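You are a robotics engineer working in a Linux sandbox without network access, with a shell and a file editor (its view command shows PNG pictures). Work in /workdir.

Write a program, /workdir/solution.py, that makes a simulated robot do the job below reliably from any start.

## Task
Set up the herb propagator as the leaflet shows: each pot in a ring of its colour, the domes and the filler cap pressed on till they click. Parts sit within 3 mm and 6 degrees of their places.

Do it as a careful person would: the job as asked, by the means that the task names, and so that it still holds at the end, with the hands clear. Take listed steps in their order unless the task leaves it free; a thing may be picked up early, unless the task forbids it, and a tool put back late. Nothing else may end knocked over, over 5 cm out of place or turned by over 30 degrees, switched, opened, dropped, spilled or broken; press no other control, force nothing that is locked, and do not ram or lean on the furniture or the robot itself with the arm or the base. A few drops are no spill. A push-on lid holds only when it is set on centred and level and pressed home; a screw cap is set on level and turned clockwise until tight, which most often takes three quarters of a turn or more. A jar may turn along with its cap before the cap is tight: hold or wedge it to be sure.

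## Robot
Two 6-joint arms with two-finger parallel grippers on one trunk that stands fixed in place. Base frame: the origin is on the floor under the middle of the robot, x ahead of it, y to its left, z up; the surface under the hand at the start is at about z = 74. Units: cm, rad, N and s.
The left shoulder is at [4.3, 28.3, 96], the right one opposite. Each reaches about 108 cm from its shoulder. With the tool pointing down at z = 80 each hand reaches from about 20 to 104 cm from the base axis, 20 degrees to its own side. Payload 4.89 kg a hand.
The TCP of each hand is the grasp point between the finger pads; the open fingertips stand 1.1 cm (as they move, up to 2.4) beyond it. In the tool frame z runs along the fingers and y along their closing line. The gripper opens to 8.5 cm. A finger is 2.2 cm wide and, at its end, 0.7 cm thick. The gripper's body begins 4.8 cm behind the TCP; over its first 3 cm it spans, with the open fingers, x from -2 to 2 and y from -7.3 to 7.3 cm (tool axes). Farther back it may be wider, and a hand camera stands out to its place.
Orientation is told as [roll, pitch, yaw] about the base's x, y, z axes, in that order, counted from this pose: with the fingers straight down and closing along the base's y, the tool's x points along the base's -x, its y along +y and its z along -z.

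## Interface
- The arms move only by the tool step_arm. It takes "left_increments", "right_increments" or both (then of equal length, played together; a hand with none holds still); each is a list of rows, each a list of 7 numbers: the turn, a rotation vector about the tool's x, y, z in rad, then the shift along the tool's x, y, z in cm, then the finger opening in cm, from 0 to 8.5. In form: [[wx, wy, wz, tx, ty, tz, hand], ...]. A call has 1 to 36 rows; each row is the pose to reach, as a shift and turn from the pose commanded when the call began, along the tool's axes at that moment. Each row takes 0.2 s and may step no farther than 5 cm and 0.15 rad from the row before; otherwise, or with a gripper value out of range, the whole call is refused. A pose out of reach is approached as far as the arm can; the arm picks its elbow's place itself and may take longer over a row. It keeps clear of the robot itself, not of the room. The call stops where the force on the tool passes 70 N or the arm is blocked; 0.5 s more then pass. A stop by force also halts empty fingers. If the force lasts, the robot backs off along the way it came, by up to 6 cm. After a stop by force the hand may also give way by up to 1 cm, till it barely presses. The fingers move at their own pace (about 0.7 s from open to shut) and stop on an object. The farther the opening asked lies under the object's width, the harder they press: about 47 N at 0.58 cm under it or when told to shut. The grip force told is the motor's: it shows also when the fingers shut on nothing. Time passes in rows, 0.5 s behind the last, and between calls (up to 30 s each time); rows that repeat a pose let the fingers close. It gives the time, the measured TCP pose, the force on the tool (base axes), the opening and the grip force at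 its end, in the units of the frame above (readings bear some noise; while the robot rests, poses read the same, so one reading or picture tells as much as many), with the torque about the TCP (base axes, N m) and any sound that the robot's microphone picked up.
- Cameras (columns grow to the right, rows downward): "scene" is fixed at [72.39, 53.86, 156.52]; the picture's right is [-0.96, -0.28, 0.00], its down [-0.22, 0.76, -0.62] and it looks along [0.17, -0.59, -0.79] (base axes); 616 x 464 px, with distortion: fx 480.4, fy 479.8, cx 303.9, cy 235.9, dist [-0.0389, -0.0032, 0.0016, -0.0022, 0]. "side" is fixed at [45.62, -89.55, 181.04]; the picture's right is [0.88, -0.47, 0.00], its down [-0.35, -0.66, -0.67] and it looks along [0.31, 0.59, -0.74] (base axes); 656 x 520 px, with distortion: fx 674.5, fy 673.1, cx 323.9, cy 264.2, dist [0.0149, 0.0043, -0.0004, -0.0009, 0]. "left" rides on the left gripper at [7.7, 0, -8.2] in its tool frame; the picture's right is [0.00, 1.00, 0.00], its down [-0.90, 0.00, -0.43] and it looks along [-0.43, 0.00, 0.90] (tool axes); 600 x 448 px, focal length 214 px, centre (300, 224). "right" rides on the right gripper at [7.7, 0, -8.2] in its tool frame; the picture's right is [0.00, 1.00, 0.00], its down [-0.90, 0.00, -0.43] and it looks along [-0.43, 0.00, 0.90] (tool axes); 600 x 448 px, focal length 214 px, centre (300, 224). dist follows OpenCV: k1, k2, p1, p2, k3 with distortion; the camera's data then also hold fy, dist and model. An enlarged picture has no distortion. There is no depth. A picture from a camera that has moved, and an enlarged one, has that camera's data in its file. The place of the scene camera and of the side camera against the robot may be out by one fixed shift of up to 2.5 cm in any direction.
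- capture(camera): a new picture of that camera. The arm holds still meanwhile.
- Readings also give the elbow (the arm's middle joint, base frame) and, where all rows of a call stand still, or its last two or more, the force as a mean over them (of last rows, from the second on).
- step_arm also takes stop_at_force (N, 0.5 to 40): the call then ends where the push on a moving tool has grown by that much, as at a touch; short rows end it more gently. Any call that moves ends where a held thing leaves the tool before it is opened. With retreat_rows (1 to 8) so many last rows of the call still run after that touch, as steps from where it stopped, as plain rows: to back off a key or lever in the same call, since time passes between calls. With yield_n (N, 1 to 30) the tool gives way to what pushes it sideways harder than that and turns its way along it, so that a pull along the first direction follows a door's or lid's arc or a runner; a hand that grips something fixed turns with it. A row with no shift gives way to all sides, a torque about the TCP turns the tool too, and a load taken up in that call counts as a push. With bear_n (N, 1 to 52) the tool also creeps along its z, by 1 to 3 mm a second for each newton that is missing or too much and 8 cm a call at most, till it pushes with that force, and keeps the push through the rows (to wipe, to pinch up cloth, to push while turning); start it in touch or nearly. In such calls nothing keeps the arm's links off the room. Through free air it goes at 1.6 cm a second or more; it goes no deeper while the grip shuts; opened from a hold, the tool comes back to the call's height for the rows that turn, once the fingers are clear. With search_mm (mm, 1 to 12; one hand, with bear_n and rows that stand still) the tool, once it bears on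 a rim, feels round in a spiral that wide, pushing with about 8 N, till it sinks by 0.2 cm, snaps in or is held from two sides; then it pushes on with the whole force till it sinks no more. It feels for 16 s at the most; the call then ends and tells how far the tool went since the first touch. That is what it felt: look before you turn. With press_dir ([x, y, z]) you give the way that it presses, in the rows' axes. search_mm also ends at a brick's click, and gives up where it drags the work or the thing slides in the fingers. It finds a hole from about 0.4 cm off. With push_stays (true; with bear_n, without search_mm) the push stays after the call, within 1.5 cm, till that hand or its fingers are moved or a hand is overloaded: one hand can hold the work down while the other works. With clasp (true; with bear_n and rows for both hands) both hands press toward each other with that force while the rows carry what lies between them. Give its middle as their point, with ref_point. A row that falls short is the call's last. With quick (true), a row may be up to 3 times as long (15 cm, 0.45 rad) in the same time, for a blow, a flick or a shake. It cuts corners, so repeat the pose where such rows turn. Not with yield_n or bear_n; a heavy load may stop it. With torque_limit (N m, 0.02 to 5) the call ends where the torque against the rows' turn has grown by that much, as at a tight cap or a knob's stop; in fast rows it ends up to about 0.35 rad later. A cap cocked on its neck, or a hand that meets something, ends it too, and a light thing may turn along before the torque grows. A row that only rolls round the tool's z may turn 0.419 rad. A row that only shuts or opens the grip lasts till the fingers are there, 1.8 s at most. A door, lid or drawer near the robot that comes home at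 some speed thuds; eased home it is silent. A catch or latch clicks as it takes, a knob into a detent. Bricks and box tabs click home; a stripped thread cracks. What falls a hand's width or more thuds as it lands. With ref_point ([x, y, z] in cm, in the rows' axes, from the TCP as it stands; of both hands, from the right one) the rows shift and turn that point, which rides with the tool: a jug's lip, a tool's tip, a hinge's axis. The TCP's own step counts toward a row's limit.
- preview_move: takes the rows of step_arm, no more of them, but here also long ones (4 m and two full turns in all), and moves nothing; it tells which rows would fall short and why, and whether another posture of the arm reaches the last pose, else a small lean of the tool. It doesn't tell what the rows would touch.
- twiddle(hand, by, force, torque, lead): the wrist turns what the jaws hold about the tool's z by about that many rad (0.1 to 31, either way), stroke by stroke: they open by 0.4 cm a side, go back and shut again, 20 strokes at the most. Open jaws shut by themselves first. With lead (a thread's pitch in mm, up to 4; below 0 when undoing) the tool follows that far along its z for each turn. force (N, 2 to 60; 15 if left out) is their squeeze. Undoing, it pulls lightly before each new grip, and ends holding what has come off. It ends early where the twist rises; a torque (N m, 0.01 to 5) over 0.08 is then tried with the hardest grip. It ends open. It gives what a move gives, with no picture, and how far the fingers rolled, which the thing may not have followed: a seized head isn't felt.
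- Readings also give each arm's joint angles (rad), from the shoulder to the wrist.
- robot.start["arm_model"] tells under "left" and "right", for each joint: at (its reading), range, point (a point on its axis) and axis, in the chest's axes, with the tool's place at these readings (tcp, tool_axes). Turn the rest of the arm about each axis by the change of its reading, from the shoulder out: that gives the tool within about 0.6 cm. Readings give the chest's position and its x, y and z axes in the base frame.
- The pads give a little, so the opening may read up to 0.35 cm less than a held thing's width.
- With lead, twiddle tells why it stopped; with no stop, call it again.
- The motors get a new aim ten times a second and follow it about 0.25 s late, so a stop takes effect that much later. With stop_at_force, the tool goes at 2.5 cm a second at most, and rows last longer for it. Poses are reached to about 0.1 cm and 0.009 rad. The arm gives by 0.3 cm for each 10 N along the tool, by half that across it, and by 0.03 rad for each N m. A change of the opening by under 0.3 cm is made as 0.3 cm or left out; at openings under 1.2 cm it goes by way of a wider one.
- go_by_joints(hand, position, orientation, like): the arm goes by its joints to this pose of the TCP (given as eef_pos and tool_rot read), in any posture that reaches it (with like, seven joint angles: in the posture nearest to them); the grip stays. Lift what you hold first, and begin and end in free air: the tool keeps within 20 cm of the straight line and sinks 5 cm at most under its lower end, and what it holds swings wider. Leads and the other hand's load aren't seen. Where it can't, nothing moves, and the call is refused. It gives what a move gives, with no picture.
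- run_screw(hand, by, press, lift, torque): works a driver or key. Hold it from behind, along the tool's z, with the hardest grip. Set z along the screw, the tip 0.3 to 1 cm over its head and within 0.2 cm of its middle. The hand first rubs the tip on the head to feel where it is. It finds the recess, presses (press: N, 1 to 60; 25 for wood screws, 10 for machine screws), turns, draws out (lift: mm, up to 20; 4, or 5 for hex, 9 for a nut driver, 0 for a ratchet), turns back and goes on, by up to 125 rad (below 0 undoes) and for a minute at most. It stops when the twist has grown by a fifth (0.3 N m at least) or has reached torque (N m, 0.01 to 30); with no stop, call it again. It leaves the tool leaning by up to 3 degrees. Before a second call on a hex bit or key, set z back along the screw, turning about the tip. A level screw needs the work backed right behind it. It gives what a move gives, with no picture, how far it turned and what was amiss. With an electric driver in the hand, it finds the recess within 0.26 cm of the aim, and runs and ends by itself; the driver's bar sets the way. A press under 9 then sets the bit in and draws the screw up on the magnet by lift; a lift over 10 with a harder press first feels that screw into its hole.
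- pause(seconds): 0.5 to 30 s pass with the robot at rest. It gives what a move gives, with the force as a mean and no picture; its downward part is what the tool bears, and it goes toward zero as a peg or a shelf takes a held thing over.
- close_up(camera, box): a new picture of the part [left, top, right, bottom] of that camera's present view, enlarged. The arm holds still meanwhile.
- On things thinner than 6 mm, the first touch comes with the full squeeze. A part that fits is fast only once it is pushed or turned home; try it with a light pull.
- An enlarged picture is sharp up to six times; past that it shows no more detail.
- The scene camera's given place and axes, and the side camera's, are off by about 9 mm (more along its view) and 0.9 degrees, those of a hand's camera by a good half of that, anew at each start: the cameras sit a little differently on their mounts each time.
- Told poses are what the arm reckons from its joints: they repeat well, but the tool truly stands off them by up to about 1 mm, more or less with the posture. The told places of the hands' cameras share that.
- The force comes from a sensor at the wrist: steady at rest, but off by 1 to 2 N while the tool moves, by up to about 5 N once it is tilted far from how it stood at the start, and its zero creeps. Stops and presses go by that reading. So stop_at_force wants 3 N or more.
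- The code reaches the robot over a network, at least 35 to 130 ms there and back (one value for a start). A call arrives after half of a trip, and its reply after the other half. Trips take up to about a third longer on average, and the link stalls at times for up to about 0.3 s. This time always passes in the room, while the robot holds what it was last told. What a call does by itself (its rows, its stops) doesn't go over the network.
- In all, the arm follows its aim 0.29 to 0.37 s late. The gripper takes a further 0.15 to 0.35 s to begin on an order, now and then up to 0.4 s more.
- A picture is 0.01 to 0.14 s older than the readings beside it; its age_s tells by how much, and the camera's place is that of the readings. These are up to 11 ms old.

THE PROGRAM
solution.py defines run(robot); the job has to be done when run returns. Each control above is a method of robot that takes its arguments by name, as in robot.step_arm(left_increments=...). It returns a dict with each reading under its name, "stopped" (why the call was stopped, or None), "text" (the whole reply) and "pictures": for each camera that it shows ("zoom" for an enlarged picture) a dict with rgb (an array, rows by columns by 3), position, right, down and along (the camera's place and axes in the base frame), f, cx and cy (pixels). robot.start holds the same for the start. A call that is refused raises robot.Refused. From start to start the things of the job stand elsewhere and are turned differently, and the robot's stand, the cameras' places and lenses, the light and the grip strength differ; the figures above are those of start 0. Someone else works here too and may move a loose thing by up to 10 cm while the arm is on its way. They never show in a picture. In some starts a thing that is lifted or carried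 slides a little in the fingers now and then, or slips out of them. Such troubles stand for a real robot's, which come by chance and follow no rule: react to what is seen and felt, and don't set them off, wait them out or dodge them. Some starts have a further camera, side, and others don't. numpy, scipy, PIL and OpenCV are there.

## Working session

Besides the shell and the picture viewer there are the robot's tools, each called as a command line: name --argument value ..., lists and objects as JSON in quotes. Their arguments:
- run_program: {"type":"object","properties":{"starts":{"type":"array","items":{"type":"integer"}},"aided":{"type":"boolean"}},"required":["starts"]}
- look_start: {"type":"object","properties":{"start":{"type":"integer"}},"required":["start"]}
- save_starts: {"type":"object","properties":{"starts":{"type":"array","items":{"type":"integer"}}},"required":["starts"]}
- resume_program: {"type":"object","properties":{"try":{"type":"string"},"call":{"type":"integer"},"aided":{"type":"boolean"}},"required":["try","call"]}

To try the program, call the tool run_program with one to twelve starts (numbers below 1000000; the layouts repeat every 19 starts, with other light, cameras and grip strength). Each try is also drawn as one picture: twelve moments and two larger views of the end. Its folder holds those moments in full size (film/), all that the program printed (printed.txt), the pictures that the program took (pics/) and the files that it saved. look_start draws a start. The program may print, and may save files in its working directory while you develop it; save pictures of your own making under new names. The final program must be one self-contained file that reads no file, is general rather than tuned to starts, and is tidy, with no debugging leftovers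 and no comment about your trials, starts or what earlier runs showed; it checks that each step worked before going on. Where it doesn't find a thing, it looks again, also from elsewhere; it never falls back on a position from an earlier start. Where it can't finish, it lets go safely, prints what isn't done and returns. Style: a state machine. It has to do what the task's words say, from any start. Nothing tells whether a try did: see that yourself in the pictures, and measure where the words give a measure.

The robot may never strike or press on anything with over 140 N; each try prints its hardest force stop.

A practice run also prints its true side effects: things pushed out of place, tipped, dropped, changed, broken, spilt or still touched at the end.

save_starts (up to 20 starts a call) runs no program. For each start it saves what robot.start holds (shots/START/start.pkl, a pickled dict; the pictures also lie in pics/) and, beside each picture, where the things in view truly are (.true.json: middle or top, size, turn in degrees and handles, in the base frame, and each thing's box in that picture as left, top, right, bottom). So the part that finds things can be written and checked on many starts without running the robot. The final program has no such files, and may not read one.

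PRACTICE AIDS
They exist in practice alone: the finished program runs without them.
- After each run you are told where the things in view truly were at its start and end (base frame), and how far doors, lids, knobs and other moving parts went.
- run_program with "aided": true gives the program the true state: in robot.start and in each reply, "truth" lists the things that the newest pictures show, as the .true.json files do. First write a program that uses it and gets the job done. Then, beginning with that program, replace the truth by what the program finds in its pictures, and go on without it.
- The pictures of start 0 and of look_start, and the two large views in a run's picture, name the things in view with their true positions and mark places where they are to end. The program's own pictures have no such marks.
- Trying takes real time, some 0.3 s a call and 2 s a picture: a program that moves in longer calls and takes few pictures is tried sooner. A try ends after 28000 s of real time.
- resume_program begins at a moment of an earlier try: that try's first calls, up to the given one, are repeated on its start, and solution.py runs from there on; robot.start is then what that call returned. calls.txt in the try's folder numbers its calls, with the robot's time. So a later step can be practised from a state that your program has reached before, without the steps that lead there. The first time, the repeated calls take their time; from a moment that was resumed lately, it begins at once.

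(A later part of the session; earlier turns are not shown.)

```bash
cd /workdir && cat src/b_arm.py
```

```text
# ---------------------------------------------------------------- the arms

SIDE_OFFSET, WRIST_LINK, WRIST_TO_TCP, WRIST_RADIUS = 13.4, 10.0, 24.2, 4.6
FULL_STRETCH, ROLL_LIMIT = 81.6, 2.92
FULLY_OPEN = 8.5
MOST_ROWS = 36


@dataclass
class Posture:
    """How an arm stands for a tool pose; joints are points along its wrist."""
    heading: float
    stretch: float
    roll: float
    joints: np.ndarray


class Arm:
    def __init__(self, robot, side):
        self.robot, self.side = robot, side
        self.base = np.add(robot.start["chest position"], robot.start["arm_model"][side]["point"][0])
        self.sign = np.sign(self.base[1])
        self.lens = robot.start["pictures"][side]
        self.camera = Camera()
        self.reading = robot.start
        self.opening = FULLY_OPEN
        self.clicked = False

    @property
    def pose(self):
        return Pose(np.array(self.reading[self.side + "_eef_pos"]), tool_axes(self.reading[self.side + "_tool_rot"]))

    @property
    def force(self):
        return np.array(self.reading[self.side + "_ft_force"])

    @property
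    def gap(self):
        return self.reading[self.side + "_finger_gap"]

    def holds(self, model):
        return abs(self.gap - model.width) < 0.45 and self.reading[self.side + "_grip_force"] > 4

    def posture(self, pose):
        outer = pose.at - WRIST_TO_TCP * pose.axis
        x, y, _ = outer - self.base
        heading = np.arctan2(y, x) + self.sign * np.arcsin(SIDE_OFFSET / max(np.hypot(x, y), SIDE_OFFSET))
        across = np.array([-np.sin(heading), np.cos(heading), 0.0])
        link = unit(np.cross(pose.axis, across))
        inner = outer - WRIST_LINK * link
        stretch = np.sqrt(((inner - self.base) ** 2).sum() - SIDE_OFFSET ** 2)
        joints = [outer, inner, inner - 2.4 * link] + [inner + self.sign * k * across for k in (6, 12, 17)]
        return Posture(heading, stretch, np.arctan2(link @ pose.axes[:, 1], -link @ pose.axes[:, 0]), np.array(joints))

    def angles(self, pose):
        """Roll, pitch and yaw, the yaw counted the way round that the wrist can go."""
        roll, pitch, yaw = tool_angles(pose.axes)
        heading = self.posture(pose).heading
        return np.array([roll, pitch, heading + wrap(yaw - heading)])

    def leg(self, start, goal, step):
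        """The poses of a straight move that starts and ends gently."""
        first, last = self.angles(start), self.angles(goal)
        roll, pitch, yaw = np.abs(last - first)
        length = max(np.linalg.norm(goal.at - start.at) / step, np.hypot(roll + yaw, pitch) / 0.135)
        steps = np.r_[0.5, np.ones(max(int(np.ceil(length)) - 1, 0)), 0.5]
        return [Pose(start.at + share * (goal.at - start.at), tool_axes(first + share * (last - first)))
                for share in np.cumsum(steps) / steps.sum()]

    def play(self, rows, **options):
        self.reading = self.robot.step_arm(**{self.side + "_increments": np.array(rows).tolist()}, **options)
        self.clicked |= bool(re.search("heard.*(snap|click)", self.reading["text"]))
        return not self.reading["stopped"]

    def move(self, *goals, opening=None, step=4.5, **options):
        """Go through the goals in turn; False if the hand was stopped on the way."""
        self.opening = self.opening if opening is None else opening
        while goals:
            start = self.pose
            legs = [self.leg(a, b, step) for a, b in zip((start, *goals), goals)]
            path = sum(legs, [])[:MOST_ROWS]
            rows = [[*turn_vector(start.axes.T @ pose.axes), *start.local(pose.at), self.opening] for pose in path]
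            if not self.play(rows, **options):
                return False
            if len(path) == MOST_ROWS and np.linalg.norm(self.pose.at - path[-1].at) > 5:
                return False
            goals = goals[(np.cumsum([len(leg) for leg in legs]) <= MOST_ROWS).sum():]
        return True

    def feel(self, *goals):
        """Go slowly and stop at a touch."""
        return self.move(*goals, step=0.45, stop_at_force=5)

    def rise(self, height):
        return self.move(self.pose.shifted(height * UP), step=2.5)

    def grip(self, opening):
        self.opening = opening
        self.play([[0, 0, 0, 0, 0, 0, opening]])

    def look(self, points=None):
        """A picture from the hand, enlarged round the points if any are given."""
        if points is None:
            return Picture(self.robot.capture(camera=self.side)["pictures"][self.side], self.camera, self.gap)
        size = np.array(self.lens["rgb"].shape[1::-1])
        ahead = (self.pose @ self.camera.mount).local(points)
        uv = size / 2 + self.lens["f"] * ahead[:, :2] / np.maximum(ahead[:, 2:], 1)
        half = size / 2 * np.clip(((np.ptp(uv, axis=0) + 24) / size).max(), 1 / 6, 1)
        middle = np.clip((uv.min(0) + uv.max(0)) / 2, half, size - half)
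        box = np.round(np.r_[middle - half, middle + half]).astype(int).tolist()
        return Picture(self.robot.close_up(camera=self.side, box=box)["pictures"]["zoom"], self.camera, self.gap)

    def vantage(self, target, distance, turned, pitch, roll=0.0):
        """A pose whose camera sees the target beyond the fingers, drawn in till it is within reach."""
        outward = unit((target - self.base) * [1, 1, 0])
        axes = tool_axes([roll, pitch, np.arctan2(outward[1], outward[0]) + 0.17 * self.sign + turned])
        sight = axes @ CAMERA_MOUNT.axes @ unit(np.array([0, -0.15, 1]))
        pose = Pose(target - distance * sight - axes @ CAMERA_MOUNT.at, axes)
        pose.at[2] = max(pose.at[2], TABLE_ABOUT + 17)
        while self.posture(pose).stretch > FULL_STRETCH - 2:
            pose = pose.shifted(-outward)
        return pose

    def rest_pose(self):
        turned = np.clip(self.angles(self.pose)[2] - self.posture(self.pose).heading, -2.6, 2.6)
        return Pose(self.base + [48, 6 * self.sign, 9], tool_axes([0, 0, 0.4 * self.sign + turned]))


# ---------------------------------------------------------------- planning grips

SPINS = [place(0, 0, 0, spin) for spin in np.radians(np.arange(0, 360, 5))]
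PITCHES = (0.2, 0.3, 0.4, 0.5, 0.6, 0.7, 0.8, 0.9, 1.0)
FINGER_PLAY = 1.3
LEAST_ROOM, AMPLE_ROOM = 0.2, 1.3
TURN_COST = 0.08


@lru_cache
def hand_points(width, opening):
    """Points on the hand as it closes from an opening on a part's width."""
    fingers = np.vstack([solid.surface(0.55 if solid.half.min() < 0.5 else 1.2) for solid in finger_solids(opening)])
    body = [block(4.4, 6.0, -4.0, 0.2).placed(Pose(CAMERA_MOUNT.at, turn([0, -CAMERA_SLANT, 0]))), cylinder(4.6, -20, -12)]
    return np.vstack([fingers + (fingertip(width) - fingertip(opening)) * UP] + [solid.surface(1.3) for solid in body])


def pinch(model, pitch):
    """The tool's pose on a part's axis, the pads as far down their band as they may go."""
    axes = tool_axes([0, pitch, 0])
    height = model.band[0] + min(PAD_HALF_WIDTH * abs(np.sin(pitch)), 0.3 * np.ptp(model.band))
    return Pose(height * UP - fingertip(model.width) * axes[:, 2], axes)


def spin_costs(arm, anchor, tool, points, obstacles, floor):
    """For each spin of the tool about the anchor's axis: what it costs in room and reach, and the wrist's roll."""
    poses = [anchor @ spin @ tool for spin in SPINS]
    postures = [arm.posture(pose) for pose in poses]
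    rolls = np.array([posture.roll for posture in postures])
    stretch = np.array([max(posture.stretch, arm.posture(pose.shifted(10 * UP)).stretch)
                        for pose, posture in zip(poses, postures)])
    downward = np.array([pose.axis[2] < -0.5 for pose in poses])
    usable = np.flatnonzero((np.abs(rolls) < ROLL_LIMIT) & (stretch < FULL_STRETCH - 0.4) & downward)
    costs = np.full(len(SPINS), np.inf)
    if len(usable):
        cloud = np.array([np.vstack([poses[k].point(points), postures[k].joints]) for k in usable])
        girth = np.r_[np.zeros(len(points)), np.full(cloud.shape[1] - len(points), WRIST_RADIUS)]
        lowest = (cloud[..., 2] - girth).min(0)
        room = [(cloud[..., 2] - girth).min(1) - floor]
        for solid in obstacles:
            low = lowest < solid.top + AMPLE_ROOM
            if low.any():
                room.append((solid.distance(cloud[:, low]) - girth[low]).min(1))
        tight = (np.maximum(AMPLE_ROOM - np.array(room), 0) ** 2).sum(0) + 0.3 * ramp(stretch[usable], 78, FULL_STRETCH)
        costs[usable] = np.where(np.min(room, axis=0) > LEAST_ROOM, tight, np.inf)
    return costs, rolls


@dataclass
class Grip:
    """tool is the hand's pose in the part's frame, spin the turn that the part is given for its place."""
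    arm: Arm
    tool: Pose
    spin: Pose
    cost: float


def plan_grip(arm, model, start, goal, around_start, around_goal, floor):
    """The roomiest way for an arm to take a part from start to goal, or None."""
    points, handle = hand_points(model.width, model.width + FINGER_PLAY), place(model.grip_x, 0, 0)
    roll_now, best = arm.posture(arm.pose).roll, None
    for pitch in PITCHES + tuple(-pitch for pitch in PITCHES if start.lean > 0.5):
        slant, tool = 0.8 * abs(pitch) + 0.3 * (pitch < 0), pinch(model, pitch)
        if best and best.cost < slant:
            continue
        taking, take_rolls = spin_costs(arm, start @ handle, tool, points, around_start, floor)
        if np.isinf(taking).all():
            continue
        putting, put_rolls = spin_costs(arm, goal @ handle, tool, points, around_goal, floor)
        total = slant + (taking + TURN_COST * np.abs(take_rolls - roll_now))[:, None] + putting
        total += TURN_COST * np.abs(take_rolls[:, None] - put_rolls)
        if model is DECK:
            total[~np.eye(len(SPINS), dtype=bool)] = np.inf
        take, put = np.unravel_index(total.argmin(), total.shape)
        if total[take, put] < (best.cost if best else np.inf):
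            best = Grip(arm, handle @ SPINS[take] @ tool, SPINS[put] @ SPINS[take].inverse(), total[take, put])
    return best


def plan_press(arm, top, obstacles, floor):
    """The tool's pose with the lower edge of the shut fingertips on a point, or None."""
    roll_now, options = arm.posture(arm.pose).roll, []
    for pitch in PITCHES[:6]:
        axes = tool_axes([0, pitch, 0])
        tool = Pose(-axes @ [0.25 - PAD_HALF_WIDTH, 0, fingertip(0)], axes)
        costs, rolls = spin_costs(arm, Pose(top), tool, hand_points(0, 0), obstacles, floor)
        costs += 1.5 * pitch + 0.15 * np.abs(rolls - roll_now)
        options.append((costs.min(), Pose(top) @ SPINS[costs.argmin()] @ tool))
    cost, pose = min(options, key=lambda option: option[0])
    return pose if np.isfinite(cost) else None
```

```bash
cd /workdir && cat src/c_job.py src/dev.py
```

```text
# ---------------------------------------------------------------- the job

HOVER = 2.0
ARM_STIFFNESS = np.array([40.0, 40.0, 16.0])
PRESS_FORCES = (18, 30, 42, 53)
MOST_TRIES = 8
GOOD_FIT = 0.5
UPRIGHT = (1.0, 1.0, 0.25, 0.003, 0.003, 0.001)
SEARCH_SPOTS = ((82, 30), (98, 35), (80, 5), (78, 52), (102, 12), (102, 55), (66, 25))
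CALIBRATION_VIEWS = ((-2.8, 0.7), (-2.8, 0.0), (-1.6, 0.1, 0.35), (-0.3, -0.3))


@dataclass(eq=False)
class Part:
    """A part that is not in its place yet, and from how far it was last measured."""
    model: Model
    pose: Pose
    seen_from: float = 0.0


@dataclass(eq=False)
class Seat:
    """A place in the deck's frame; filled is where its part was seen once it was put there."""
    model: Model
    where: str
    pose: Pose
    under: "Seat" = None
    filled: Pose = None
    clicked: bool = False
    tries: int = 0

    @property
    def done(self):
        return self.filled is not None and (self.clicked or not self.model.clicks)

    @property
    def target(self):
        """What goes on or into another part follows that one."""
        if self.under and self.under.filled:
            return self.pose.shifted((self.under.filled.at - self.under.pose.at) * [1, 1, 0])
        return self.pose


def leaflet_steps():
    pots = [Seat(POTS[colour], f"in the {'back' if y > 0 else 'front'} {colour} ring", place(x, y, -3.0))
            for colour, x, y in RINGS]
    domes = [Seat(DOME, "on the pot " + pot.where, pot.pose.shifted(4.8 * UP), pot) for pot in pots]
    tube = Seat(TUBE, "in LEVEL", place(*LEVEL, -3.2))
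    return [[Seat(DECK, "in the trough", place(0, 0, 0))], [Seat(CAP, "in FILL", place(*FILL, -0.8))],
            pots, domes, [tube], [Seat(FLOAT, "in the gauge tube", place(*LEVEL, -3.4), tube)]]


def flat_distance(a, b):
    return np.linalg.norm((a - b)[..., :2], axis=-1)


def locate(model, picture, height, screens=()):
    """The best fit of the deck or the trough anywhere in a picture, or None."""
    fits = [fit(model, guess, [picture], (2, 2, 0.6, 0.01, 0.01, 0.1), 2.0, screens)
            for guess in sightings(model, picture, height, 3)]
    return max((found for found in fits if found.score > 0.5), key=lambda found: found.score, default=None)


class Job:
    """The state machine: each state is a method that returns the next one."""

    def __init__(self, robot):
        self.robot = robot
        self.arms = [Arm(robot, "left"), Arm(robot, "right")]
        self.steps = leaflet_steps()
        self.seats = sum(self.steps, [])
        self.table = TABLE_ABOUT
        self.base = None
        self.loose = []
        self.seat = self.part = self.grip = self.held = None
        self.searches = 0

    def run(self):
        state = self.find_deck
        while state:
            state = state()

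    # ------------------------------------------------------------ what is where

    @property
    def deck_is_in(self):
        return self.seats[0].done

    @property
    def floor(self):
        return self.table + TRAY_HEIGHT

    def built(self, *without):
        """The solids of the propagator as it stands."""
        if self.base is None:
            return []
        return TROUGH.placed(self.base) + [solid for seat in self.seats if seat.filled and seat not in without
                                           for solid in seat.model.placed(self.base @ seat.filled)]

    def obstacles(self, *without):
        return self.built(*without) + [solid for part in self.loose if part not in without
                                       for solid in part.model.placed(part.pose)]

    def missing(self, model):
        """How many parts of a kind are neither in their places nor known to stand elsewhere."""
        return (sum(seat.model is model and not seat.filled for seat in self.seats)
                - sum(part.model is model for part in self.loose))

    def note_parts(self, picture):
        """Bring the standing parts up to date with a picture; True if any stands in a new place."""
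        screens = self.built() + [block(30, 16, -1, 0.5).placed(part.pose) for part in self.loose if part.model is DECK]
        if self.base:
            screens.append(block(30, 16, -LEDGE_HEIGHT, 0.6).placed(self.base))
        changed = False
        for model in dict.fromkeys(seat.model for seat in self.seats[1:] if not seat.filled):
            for guess in sightings(model, picture, self.table + 0.25, 30):
                distance = np.linalg.norm(guess.at - picture.eye.at)
                known = self.known(model, guess, 0.9)
                if known and known.seen_from < 1.3 * distance or distance > 55:
                    continue
                if not picture.shows(guess.point([[0, 0, model.marks.height]]), screens)[0]:
                    continue
                found = fit(model, guess, [picture], UPRIGHT, screens=screens)
                known = self.known(model, found.pose, 2.0)
                if found.score < GOOD_FIT or known and known.seen_from < 1.3 * distance and self.known(model, found.pose, 0.9):
                    continue
                changed |= not self.known(model, found.pose, 0.6)
                if known:
                    known.pose, known.seen_from = found.pose, distance
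                else:
                    self.add_part(Part(model, found.pose, distance))
        return changed

    def known(self, model, pose, within):
        return next((part for part in self.loose if part.model is model and flat_distance(part.pose.at, pose.at) < within), None)

    def add_part(self, new):
        """A part that is seen takes the place of whatever was thought to stand there."""
        self.loose = [part for part in self.loose if part.model is DECK or
                      flat_distance(part.pose.at, new.pose.at) > 0.4 * (part.model.width + new.model.width)] + [new]

    def measure(self, model, guess, slack, screens):
        """Fit a part to a close-up; None if it isn't there."""
        found = fit(model, guess, [self.arm.look(guess.point(model.points))], slack, screens=screens)
        return found.pose if found.score > GOOD_FIT else None

    def measure_base(self, picture, screens=()):
        """Bring the propagator's place up to date; False if the picture doesn't show it."""
        model, height = DECK if self.deck_is_in else TROUGH, self.table + LEDGE_HEIGHT
        screens = [solid for solid in (*screens, *self.obstacles(self.seats[0])) if solid.top > height + 0.7]
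        found = self.base and fit(model, place(*self.base.at[:2], height, self.base.yaw), [picture],
                                  (1, 1, 0.1, 0.004, 0.004, 0.05), 0.8, screens)
        if not found or found.score < 0.5:
            found = locate(model, picture, height)
        if found:
            self.base = found.pose
        return bool(found)

    def measure_held(self):
        """Bring the part's pose in the fingers up to date; False if the picture doesn't show it."""
        model, tool = self.seat.model, self.arm.pose
        picture = self.arm.look((tool @ self.held).point(model.points))
        slack = (0.4, 0.1, 0.4, 0.01, 0.03, 0.01) if model is not DECK else (0.5, 0.3, 0.5, 0.1, 0.1, 0.1)
        found = fit(model, picture.tool @ self.held, [picture], slack, frame=tool.axes)
        if found.score > GOOD_FIT:
            self.held = picture.tool.inverse() @ found.pose
        return found.score > GOOD_FIT

    # ------------------------------------------------------------ getting about

    def take_arm(self, arm):
        """Send the other arm to its rest if it is in the way."""
        other = self.arms[arm is self.arms[0]]
        if np.linalg.norm(other.pose.at - other.rest_pose().at) > 2:
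            self.arm = other
            self.travel(other.rest_pose())
        self.arm = arm

    def travel(self, goal, opening=None):
        """Go up, across above everything near the way, and down."""
        arm, start = self.arm, self.arm.pose
        points = hand_points(arm.gap // 1, arm.gap // 1)
        if self.held:
            points = np.vstack([points, self.held.point(self.seat.model.points)])
        way = np.linspace(start.at, goal.at, 30)
        span = 18 if self.held and self.seat.model is DECK else 10
        tops = [solid.top for solid in self.obstacles() if flat_distance(way, solid.pose.at).min() < span + solid.half[0]]
        height = max(tops + [self.table + 7]) + HOVER
        up, over = (pose.shifted(max(height - pose.point(points)[:, 2].min(), 0) * UP) for pose in (start, goal))
        if up.at[2] > start.at[2] + 0.3 and not arm.move(up, step=2.5):
            return False
        return arm.move(*([over] if over.at[2] > goal.at[2] + 0.3 else []), goal, opening=opening)

    def view(self, target, distance=30.0, turned=-2.7, pitch=0.4, roll=0.0):
        self.travel(self.arm.vantage(target, distance, turned, pitch, roll), FULLY_OPEN)
        return self.arm.look()

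    def search_views(self, arms):
        for x, y in SEARCH_SPOTS:
            for arm in arms:
                self.take_arm(arm)
                yield self.view(np.array([x, y * arm.sign, self.table]), 32.0)

    def calibrate(self, deck, height_slack):
        """Fit the hand camera's place together with the deck's; False if the pictures disagree."""
        camera = self.arm.camera
        pictures = [self.view(deck.at, 25.0, *angles) for angles in CALIBRATION_VIEWS]
        found = fit(DECK, deck, pictures, (2, 2, height_slack, 0.01, 0.01, 0.1), 2.0, self.built(self.seats[0])[4:], camera=camera)
        camera.calibrated = found.score > 0.85
        if not camera.calibrated:
            camera.mount = CAMERA_MOUNT
            return False
        camera.gain = np.mean([white_gain(picture, found.pose) for picture in pictures], axis=0)
        if self.deck_is_in:
            self.base = found.pose
        else:
            self.loose, self.table = [Part(DECK, found.pose)], found.pose.at[2] - DECK_THICKNESS - TRAY_HEIGHT
        for picture in pictures:
            self.note_parts(picture)
        return True

    def hover_over(self, model, pose, tool):
        """The tool's pose lifted till the fingertips are clear above the part."""
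        top = max(pose.point(model.points)[:, 2].max(), self.table + 6)
        return tool.shifted((top + HOVER - tool.point(hand_points(model.width, model.width))[:, 2].min()) * UP)

    def seat_tool(self):
        """Where the tool has to be for the held part to be home."""
        return self.base @ self.seat.target @ self.grip.spin @ self.held.inverse()

    # ------------------------------------------------------------ states

    def find_deck(self):
        for picture in self.search_views(self.arms):
            self.arm.camera.gain = white_gain(picture)
            found = locate(DECK, picture, self.floor + DECK_THICKNESS)
            if found:
                self.arm.camera.gain = white_gain(picture, found.pose)
                if self.calibrate(place(*found.pose.at[:2], self.floor + DECK_THICKNESS, found.pose.yaw), 0.1):
                    return self.find_trough
        return self.finish

    def find_trough(self):
        height = self.table + LEDGE_HEIGHT
        for y in (0, 25, -25):
            found = locate(TROUGH, self.view(np.array([82, y, self.table]), 32.0), height)
            if found:
                guess, pictures = place(*found.pose.at[:2], height, found.pose.yaw), []
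                for turned, pitch in ((-2.8, 0.25), (-2.3, 0.3)):
                    self.travel(self.arm.vantage(guess.at, 22.0, turned, pitch))
                    pictures.append(self.arm.look(guess.point(TROUGH.points)))
                found = fit(TROUGH, guess, pictures, (1, 1, 0.01, 0.0003, 0.0003, 0.05), 1.0)
                if found.score > 0.6:
                    self.base = found.pose
                    return self.choose
        return self.finish

    def find_base(self):
        for distance, turned in ((30.0, -2.7), (40.0, -2.0), (40.0, -1.0)):
            if self.measure_base(self.view(self.base.at, distance, turned)):
                return self.choose
        return self.finish

    def calibrate_other(self):
        self.take_arm(next(arm for arm in self.arms if not arm.camera.calibrated))
        for distance in (28.0, 36.0, 32.0):
            picture = self.view(self.base.at, distance)
            self.arm.camera.gain = white_gain(picture)
            found = locate(DECK, picture, self.base.at[2])
            if found:
                self.arm.camera.gain = white_gain(picture, found.pose)
                if self.calibrate(place(*found.pose.at[:2], self.base.at[2], found.pose.yaw), 0.1):
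                    return self.choose
        return self.finish

    def choose(self):
        """Pick the next place in the leaflet's order, a part for it and the way to hold that."""
        step = next((step for step in self.steps if not all(seat.done for seat in step)), None)
        if step is None:
            return self.inspect
        seats = [seat for seat in step if not seat.done]
        if any(seat.tries >= MOST_TRIES for seat in seats):
            return self.finish
        if step is self.steps[2] and not all(arm.camera.calibrated for arm in self.arms):
            return self.calibrate_other
        self.seat = next((seat for seat in seats if seat.filled), None)
        if self.seat:
            return self.press
        if not self.searches and any(self.missing(seat.model) > 0 for seat in seats):
            return self.search
        arms = [arm for arm in self.arms if arm.camera.calibrated]
        for part in sorted(self.loose, key=lambda part: min(flat_distance(part.pose.at, arm.base) for arm in arms)):
            nearest = min(arms, key=lambda arm: flat_distance(part.pose.at, arm.base))
            for seat in sorted(seats, key=lambda seat: -flat_distance(self.base.point(seat.pose.at), nearest.base)):
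                grips = [self.plan(arm, part, seat) for arm in arms if seat.model is part.model]
                if any(grips):
                    self.grip = min(filter(None, grips), key=lambda grip: grip.cost + 0.15 * (grip.arm is not self.arm))
                    self.part, self.seat = part, seat
                    return self.approach
        return self.search

    def plan(self, arm, part, seat):
        goal = self.base @ seat.target
        around_goal = self.obstacles(part, seat.under)
        if seat.model is DECK:
            around_goal = []
        elif seat.model in POTS.values():
            goal = goal.shifted(0.6 * UP)
        return plan_grip(arm, part.model, part.pose, goal, self.obstacles(), around_goal, self.floor)

    def search(self):
        """Look over the table till every part of the present step is found."""
        self.searches += 1
        if self.searches > 3:
            return self.finish
        wanted = {seat.model for seat in next(step for step in self.steps if not all(seat.done for seat in step))}
        for picture in self.search_views([self.arm]):
            self.note_parts(picture)
            if all(self.missing(model) <= 0 for model in wanted):
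                break
        return self.choose

    def approach(self):
        """Hover over the part and see that it, and what is round it, still stand where they did."""
        part, model = self.part, self.part.model
        self.take_arm(self.grip.arm)
        self.travel(self.hover_over(model, part.pose, part.pose @ self.grip.tool), model.width + FINGER_PLAY)
        if self.note_parts(self.arm.look()):
            return self.choose
        slack = UPRIGHT if model is not DECK else (1, 1, 0.3, 0.003, 0.003, 0.1)
        pose = self.measure(model, part.pose, slack, self.obstacles(part))
        if pose is None:
            self.seat.tries += 1
            self.loose.remove(part)
            return self.choose
        part.pose = pose
        return self.grasp

    def grasp(self):
        arm, part, model = self.arm, self.part, self.part.model
        self.seat.tries += 1
        goal = part.pose @ self.grip.tool
        hover = self.hover_over(model, part.pose, goal)
        arm.feel(hover.shifted(-HOVER / 2 * UP), goal)
        slack = (0.5, 0.5, 0.15, 0.003, 0.003, 0.05 if model is DECK else 0.001)
        pose = self.measure(model, part.pose, slack, self.obstacles(part))
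        if pose and flat_distance(pose.at, part.pose.at) < 0.6 and arm.pose.at[2] < goal.at[2] + 0.4:
            part.pose, goal = pose, pose @ self.grip.tool
            if flat_distance(goal.at, arm.pose.at) > 0.2:
                arm.feel(goal)
            arm.grip(model.width - model.squeeze)
            if arm.holds(model):
                held = arm.pose.inverse() @ part.pose
                self.held = held.shifted([0, -held.point([model.grip_x, 0, model.band[0]])[1], 0])
                self.loose.remove(part)
                return self.carry
            arm.grip(model.width + FINGER_PLAY)
        arm.rise(hover.at[2] - arm.pose.at[2])
        return self.approach if self.seat.tries < MOST_TRIES else self.finish

    def carry(self):
        """Bring the part over its place; the deck stops short, where the trough still shows."""
        goal = self.seat_tool().shifted((self.seat.model.depth + HOVER) * UP)
        if self.seat.model is DECK:
            goal = goal.shifted(8 * UP - 13 * unit(goal.axes[:, 0] * [1, 1, 0]))
        self.travel(goal)
        return self.align if self.arm.holds(self.seat.model) else self.lost

    def align(self):
        """Measure the place and the held part from the same spot and line them up."""
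        arm, model = self.arm, self.seat.model
        for _ in range(4):
            before = self.base
            if not self.measure_base(arm.look(), model.placed(arm.pose @ self.held)) or not self.measure_held():
                return self.finish
            if model is DECK and flat_distance(before.point(TROUGH.points), self.base.point(TROUGH.points)).max() < 0.6:
                self.base = before
            goal = self.seat_tool().shifted((model.depth + HOVER) * UP)
            off = flat_distance(goal.at, arm.pose.at)
            if off < 0.5:
                return self.insert
            self.travel(goal) if off > 2 else arm.move(goal)
            if not arm.holds(model):
                return self.lost
            if model is DECK:
                break
        return self.insert

    def insert(self):
        arm, model = self.arm, self.seat.model
        home, arm.clicked = self.seat_tool(), False
        arm.feel(home.shifted((model.depth + 0.8) * UP), home.shifted(-0.8 * UP))
        if not arm.holds(model):
            return self.lost
        if arm.pose.at[2] - home.at[2] < max(0.45, 0.35 * model.depth):
            return self.release
        self.seat.tries += 1
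        arm.rise(home.at[2] + model.depth + HOVER - arm.pose.at[2])
        return self.carry if self.seat.tries < MOST_TRIES else self.finish

    def release(self):
        arm, model = self.arm, self.seat.model
        self.part = Part(model, arm.pose @ self.held)
        arm.grip(model.width + FINGER_PLAY)
        self.held = None
        arm.rise(self.hover_over(model, self.part.pose, arm.pose).at[2] - arm.pose.at[2])
        return self.check

    def check(self):
        """See that the part sits in its place."""
        seat, model = self.seat, self.seat.model
        picture = self.arm.look()
        if model is DECK:
            found = fit(DECK, self.base, [picture], (1, 1, 0.5, 0.05, 0.05, 0.05), 0.8)
            if found.score > 0.5 and found.pose.lean < 0.014 and abs(found.pose.at[2] - self.base.at[2]) < 0.35:
                self.base, self.table, seat.filled = found.pose, found.pose.at[2] - LEDGE_HEIGHT, seat.pose
            else:
                self.loose.append(Part(DECK, found.pose))
        else:
            if not self.measure_base(picture, model.placed(self.base @ seat.target)):
                return self.find_base
            pose = self.measure(model, self.base @ seat.target, (0.3, 0.3, 0.15, 0.01, 0.01, 0.001), self.built(seat, seat.under))
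            if pose and flat_distance(self.base.local(pose.at), seat.target.at) < 0.35:
                seat.filled, seat.clicked = self.base.inverse() @ pose, self.arm.clicked
            else:
                self.loose.append(Part(model, pose or self.part.pose))
        self.searches = 0
        return self.choose

    def press(self):
        """Push the part home with the shut fingertips, a little harder each time, till it clicks."""
        arm, seat = self.arm, self.seat
        seat.tries += 1
        touch = plan_press(arm, (self.base @ seat.filled).point([0, 0, seat.model.height]), self.built(seat), self.floor)
        if touch is None:
            return self.finish
        arm.move(touch.shifted(HOVER * UP), opening=0)
        arm.grip(0)
        arm.clicked, unloaded = False, arm.force
        if not arm.feel(touch.shifted(0.8 * UP), touch.shifted(-UP)):
            contact, pushed = arm.pose, np.zeros(3)
            for force in PRESS_FORCES:
                if arm.clicked or arm.pose.at[2] < contact.at[2] - 0.8:
                    break
                more = np.clip((arm.force - unloaded - force * UP) / ARM_STIFFNESS, [-0.2, -0.2, -1.1], 0.2)
                arm.move(arm.pose.shifted(more), step=0.5)
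                pushed += more
            arm.move(arm.pose.shifted(-pushed), arm.pose.shifted(HOVER * UP - pushed), step=1.0)
        else:
            arm.rise(HOVER + 1)
        seat.clicked = arm.clicked
        if seat.clicked:
            return self.choose
        arm.grip(seat.model.width + FINGER_PLAY)
        self.part, seat.filled = Part(seat.model, self.base @ seat.filled), None
        return self.check

    def lost(self):
        self.held = None
        self.arm.grip(FULLY_OPEN)
        self.note_parts(self.view(self.arm.pose.at * [1, 1, 0] + self.table * UP))
        return self.choose

    def inspect(self):
        self.view(self.base.at, 26.0)
        return self.finish

    def finish(self):
        for arm in self.arms:
            self.arm = arm
            self.travel(arm.rest_pose())
        undone = [f"{seat.model.name} {seat.where}" for seat in self.seats if not seat.done]
        print("Not done: " + "; ".join(undone) if undone else "The propagator is set up.")


def run(robot):
    Job(robot).run()


# ================================================================ dev only
import pickle as _pk, time as _t, traceback as _tb, json as _js
np.set_printoptions(precision=2, suppress=True, linewidth=200)
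_LOG = open("log.txt", "w")
def _log(*a):
    print(*a, file=_LOG); _LOG.flush()
_D = dict(call=0, pic=0, fits=[], truth=None, t0=_t.time(), time=0.0, quiet=False)

class _Robot:
    def __init__(s, r): s.r, s.start, s.Refused = r, r.start, r.Refused
    def __getattr__(s, name):
        f = getattr(s.r, name)
        def g(**kw):
            o = f(**kw); _D["call"] += 1; _D["time"] = o.get("time", _D["time"])
            if "truth" in o and o["truth"]: _D["truth"] = o["truth"]
            for k, p in (o.get("pictures") or {}).items(): p["id"] = "p%d" % _D["pic"]; _D["pic"] += 1
            if name == "step_arm":
                h = "left" if "left_increments" in kw else "right"
                extra = [l[:110] for l in o["text"].split("\n") if not l.startswith(("left_", "right_", "chest", "time", "left joints", "right joints"))]
                _log("   #%d %.0fs %s %drows" % (_D["call"], o["time"], h[0], len(kw[h + "_increments"])), np.array(o[h + "_eef_pos"]), np.array(o[h + "_tool_rot"]), "F", o[h + "_ft_force"], "gap", o[h + "_finger_gap"], o[h + "_grip_force"], extra or "")
            return o
        return g

_pinit = Picture.__init__
def _pi(s, shot, camera, gap):
    _pinit(s, shot, camera, gap); s.id, s.gap = shot.get("id"), gap
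Picture.__init__ = _pi

def _sol(x): return (x.pose.at, x.pose.axes, x.half, x.is_round)
_fit = fit
def fit(model, guess, pictures, slack, reach=0.6, screens=(), frame=None, camera=None, **kw):
    c = pictures[0].camera; m0 = c.mount
    r = _fit(model, guess, pictures, slack, reach, screens, frame, camera, **kw)
    tr = ""
    if _D["truth"]:
        key = model.name.split()[0] if "pot" in model.name else model.name
        mid = r.pose.point([0, 0, {"deck": 1.05, "trough": -1.7, "dome": 2.4, "filler cap": 1.2, "gauge tube": 3.8, "float": 4.95}.get(model.name, 2.7)])
        ts = [t for t in _D["truth"] if key in t["name"]]
        if ts:
            t = min(ts, key=lambda t: np.linalg.norm(mid - t["centre"])); tr = "ERR %s tilt %s" % (mid - t["centre"], t["tilt"]) + (" yaw %s" % t["yaw"] if model in (DECK, TROUGH) else "")
    if r.score > 0.25 or not _D["quiet"]:
        _log("      fit%d %s %s s%.2f" % (len(_D["fits"]), model.name, pictures[-1].id, r.score), r.pose.at, "d", r.pose.at - guess.at, "ax(deg)", np.degrees(r.pose.axis[:2]).round(1), "yaw %.2f" % np.degrees(r.pose.yaw) if model in (DECK, TROUGH) else "%s/%s" % (r.matched.astype(int), r.seen.astype(int)), tr, ("mount %s" % (c.mount.at - CAMERA_MOUNT.at)) if camera else "")
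        _D["fits"].append(dict(model=model.name, guess=(guess.at, guess.axes), pics=[(p.id, p.gap) for p in pictures], slack=slack, reach=reach, screens=[_sol(x) for x in screens], frame=frame, cal=camera is not None, mount=(m0.at, m0.axes), gain=c.gain, pose=(r.pose.at, r.pose.axes), score=r.score, truth=_D["truth"], kw=kw))
    return r

_np = Job.note_parts
def _note(s, *a, **k):
    _D["quiet"] = True; r = _np(s, *a, **k); _D["quiet"] = False
    if r: _log("      loose:", "; ".join("%s %s" % (p.model.name, p.pose.at.round(1)) for p in s.loose))
    return r
Job.note_parts = _note

def _run(s):
    state = s.find_deck; seq = []
    while state:
        _log("== %s call %d t %.0f real %.0f" % (state.__name__, _D["call"], _D["time"], _t.time() - _D["t0"]), s.seat and (s.seat.model.name, s.seat.where, s.seat.tries))
        if state.__name__ == "approach": _log("      grip", s.grip.arm.side, "cost %.2f" % s.grip.cost, "pick", s.grip.arm.angles(s.part.pose @ s.grip.tool), "put", s.grip.arm.angles(s.base @ s.seat.target @ s.grip.spin @ s.grip.tool), s.part.pose.at)
        seq.append(state.__name__)
        state = state()
    print("states", {n: seq.count(n) for n in dict.fromkeys(seq)}, "sim %.0f real %.0f calls %d" % (_D["time"], _t.time() - _D["t0"], _D["call"]))
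Job.run = _run

_main = run
def run(robot):
    try: _main(_Robot(robot))
    except Exception: _log(_tb.format_exc()); print(_tb.format_exc()[-700:])
    _pk.dump(_D["fits"], open("fits.pkl", "wb"))
```

```bash
cd /workdir && cat off.py sf.py g8.py; ls; ls runs 2>/dev/null | tail -20
```

```text
exec(open('/workdir/src/a_vision.py').read()+open('/workdir/src/b_arm.py').read()+open('/workdir/src/c_job.py').read())
import pickle,glob,time,json,sys,os
np.set_printoptions(precision=3,suppress=True,linewidth=190)
MODELS={m.name:m for m in [TROUGH,DECK,DOME,CAP,TUBE,FLOAT,*POTS.values()]}
def lp(f,cam,h):
    d=pickle.load(open(f,'rb')); return Picture(d,cam,d['read'][h+'_finger_gap'])
def rundir(r): return glob.glob(f'/workdir/runs/{int(str(r).split("_")[0]):03d}_start{str(r).split("_")[1]}')[0]
def picfiles(r): return [f for f in sorted(glob.glob(rundir(r)+'/pics/*.png'),key=lambda f:int(os.path.basename(f).split('_')[0])) if not os.path.basename(f).startswith('000')]
def shot(r,i):
    f=picfiles(r)[i]; d=json.load(open(f[:-4]+'.json')); d['rgb']=cv2.imread(f)[...,::-1].copy(); return d
_F={}
def fits(r):
    if r not in _F: _F[r]=pickle.load(open(rundir(r)+'/fits.pkl','rb'))
    return _F[r]
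def case(r,k):
    f=fits(r)[k]; c=Camera(Pose(*f['mount']),f['gain']); ps=[Picture(shot(r,int(i[1:])),c,g) for i,g in f['pics']]
    return dict(model=MODELS[f['model']],guess=Pose(*f['guess']),pictures=ps,slack=f['slack'],reach=f['reach'],screens=[Solid(Pose(a,b),h,o) for a,b,h,o in f['screens']],frame=f['frame'],camera=c if f['cal'] else None,**f.get('kw',{}))
def draw(pic,items,screens=(),reach=.15,crop=None):
    im=np.clip(pic.pixels*pic.camera.gain*255,0,255).astype(np.uint8).copy()
    for m,pose in items:
        e=observe(pic,m,pose,reach,screens); uv=pic.project(pose.point(e.points))[0]
        for p,q,w in zip(uv,e.found,e.weights):
            cv2.circle(im,tuple(np.round(p*8).astype(int).tolist()),9,(0,255,255) if w>.3 else (255,0,0),-1,cv2.LINE_AA,3)
            if w>.3 and np.linalg.norm(p-q)>1.2: cv2.circle(im,tuple(np.round(q*8).astype(int).tolist()),8,(255,0,255),-1,cv2.LINE_AA,3)
    return im
def mont(ims,cols,out='/workdir/v/a.png'):
    ims=list(ims)+[np.zeros_like(ims[0])]*(-len(ims)%cols)
    cv2.imwrite(out,np.vstack([np.hstack(ims[i:i+cols]) for i in range(0,len(ims),cols)])[...,::-1])
# sf.py run k k k ... : refit and draw fits;  pN shows a plain picture
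exec(open('/workdir/off.py').read())
ims=[]
for k in sys.argv[1:]:
    if '_' in k: r=k; continue
    if k[0]=='p': im=shot(r,int(k[1:]))['rgb']
    else:
        c=case(r,int(k)); f=fit(**c); print(k,c['model'].name,round(f.score,2),f.pose.at,np.degrees(f.pose.axis[:2]).round(1),f.matched,f.seen)
        im=draw(c['pictures'][-1],[(c['model'],f.pose)],c['screens'])
    cv2.putText(im,k,(5,20),0,.7,(255,0,255),2); ims.append(im)
mont(ims,min(3,len(ims)))
exec(open('src/a_vision.py').read()+open('src/b_arm.py').read()+open('src/c_job.py').read())
import pickle,glob,json,time,sys
np.set_printoptions(precision=2,suppress=True,linewidth=190)
class Rb: pass
def world(n):
    r=Rb(); r.start=pickle.load(open(f'shots/{n}/start.pkl','rb')); j=Job(r); T={}
    for f in glob.glob(f'shots/{n}/pics/*.true.json'):
        for t in json.load(open(f))['things']: T[t['name'],tuple(t['centre'])]=t
    for t in T.values():
        nm=t['name']; x,y,_=t['centre']; z=t['foot_top_z'][0]; yaw=np.radians(t['yaw'])
        if 'trough' in nm: j.base=place(x,y,z+3.8,yaw)
        elif 'deck' in nm: j.loose.append(Part(DECK,place(x,y,z+.4,yaw)))
        else: j.loose.append(Part(POTS[nm.split()[0]] if nm.endswith('pot') else DOME if 'dome' in nm else CAP if 'cap' in nm else TUBE if 'tube' in nm else FLOAT,place(x,y,z)))
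    d=[p.pose.at for p in j.loose if p.model is DOME]
    if len(d)==5:
        d=np.array(d); d=d[np.lexsort((d[:,1],d[:,0]>d[:,0].mean()))]; j.loose.append(Part(DOME,Pose(d[2]+d[0]-d[3])))
    j.arms[0].camera.calibrated=True; j.searches=1
    return j
def room(j,arm,pose,model,obs):
    pts=pose.point(hand_points(model.width,model.width+FINGER_PLAY)); J=arm.posture(pose).joints
    return min([9]+[s.distance(pts).min() for s in obs]),min([9]+[s.distance(J).min()-WRIST_RADIUS for s in obs])
if __name__=='__main__':
  for n in map(int,sys.argv[1:]):
    j=world(n); print('==',n,j.base.at)
    while True:
        t=time.time(); s=j.choose().__name__
        if s=='calibrate_other': j.arms[1].camera.calibrated=True; continue
        if s!='approach': print(s); break
        g=j.grip; a=g.arm; pk=j.part.pose@g.tool; pt=j.base@j.seat.target@g.spin@g.tool; m=j.part.model
        print(f'{m.name:11s}{j.seat.where[-18:]:19s}{a.side[0]} {j.part.pose.at[:2]} cost {g.cost:.2f} pitch {a.angles(pk)[1]:.1f} rolls {a.posture(pk).roll:.2f} {a.posture(pt).roll:.2f} str {a.posture(pk).stretch:.1f} {a.posture(pt).stretch:.1f}',np.array(room(j,a,pk,m,j.obstacles(j.part,j.seats[0]))),np.array(room(j,a,pt,m,j.obstacles(j.part,j.seat.under,j.seats[0])+[DECK.solids[1].placed(j.base)]*(m is not DECK))),f'{time.time()-t:.1f}s')
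        j.loose.remove(j.part); j.seat.filled=j.seat.target; j.seat.clicked=True; j.arm=a
        a.reading={**a.reading,a.side+'_eef_pos':pt.at,a.side+'_tool_rot':tool_angles(pt.axes)}
__pycache__
build.sh
cal8.pkl
calL.npy
calR.npy
core.py
eng.py
g1.py
g2.py
g3.py
g4.py
g5.py
g6.py
g7.py
g8.py
g9.py
lib0.py
mont.py
off.py
pics
pk.py
runs
sf.py
shots
solution.py
src
start0
t0.py
t0.txt
v
002_start6
003_start6
004_start8
005_start8
006_start2
006_start5
007_start0
007_start2
007_start5
```

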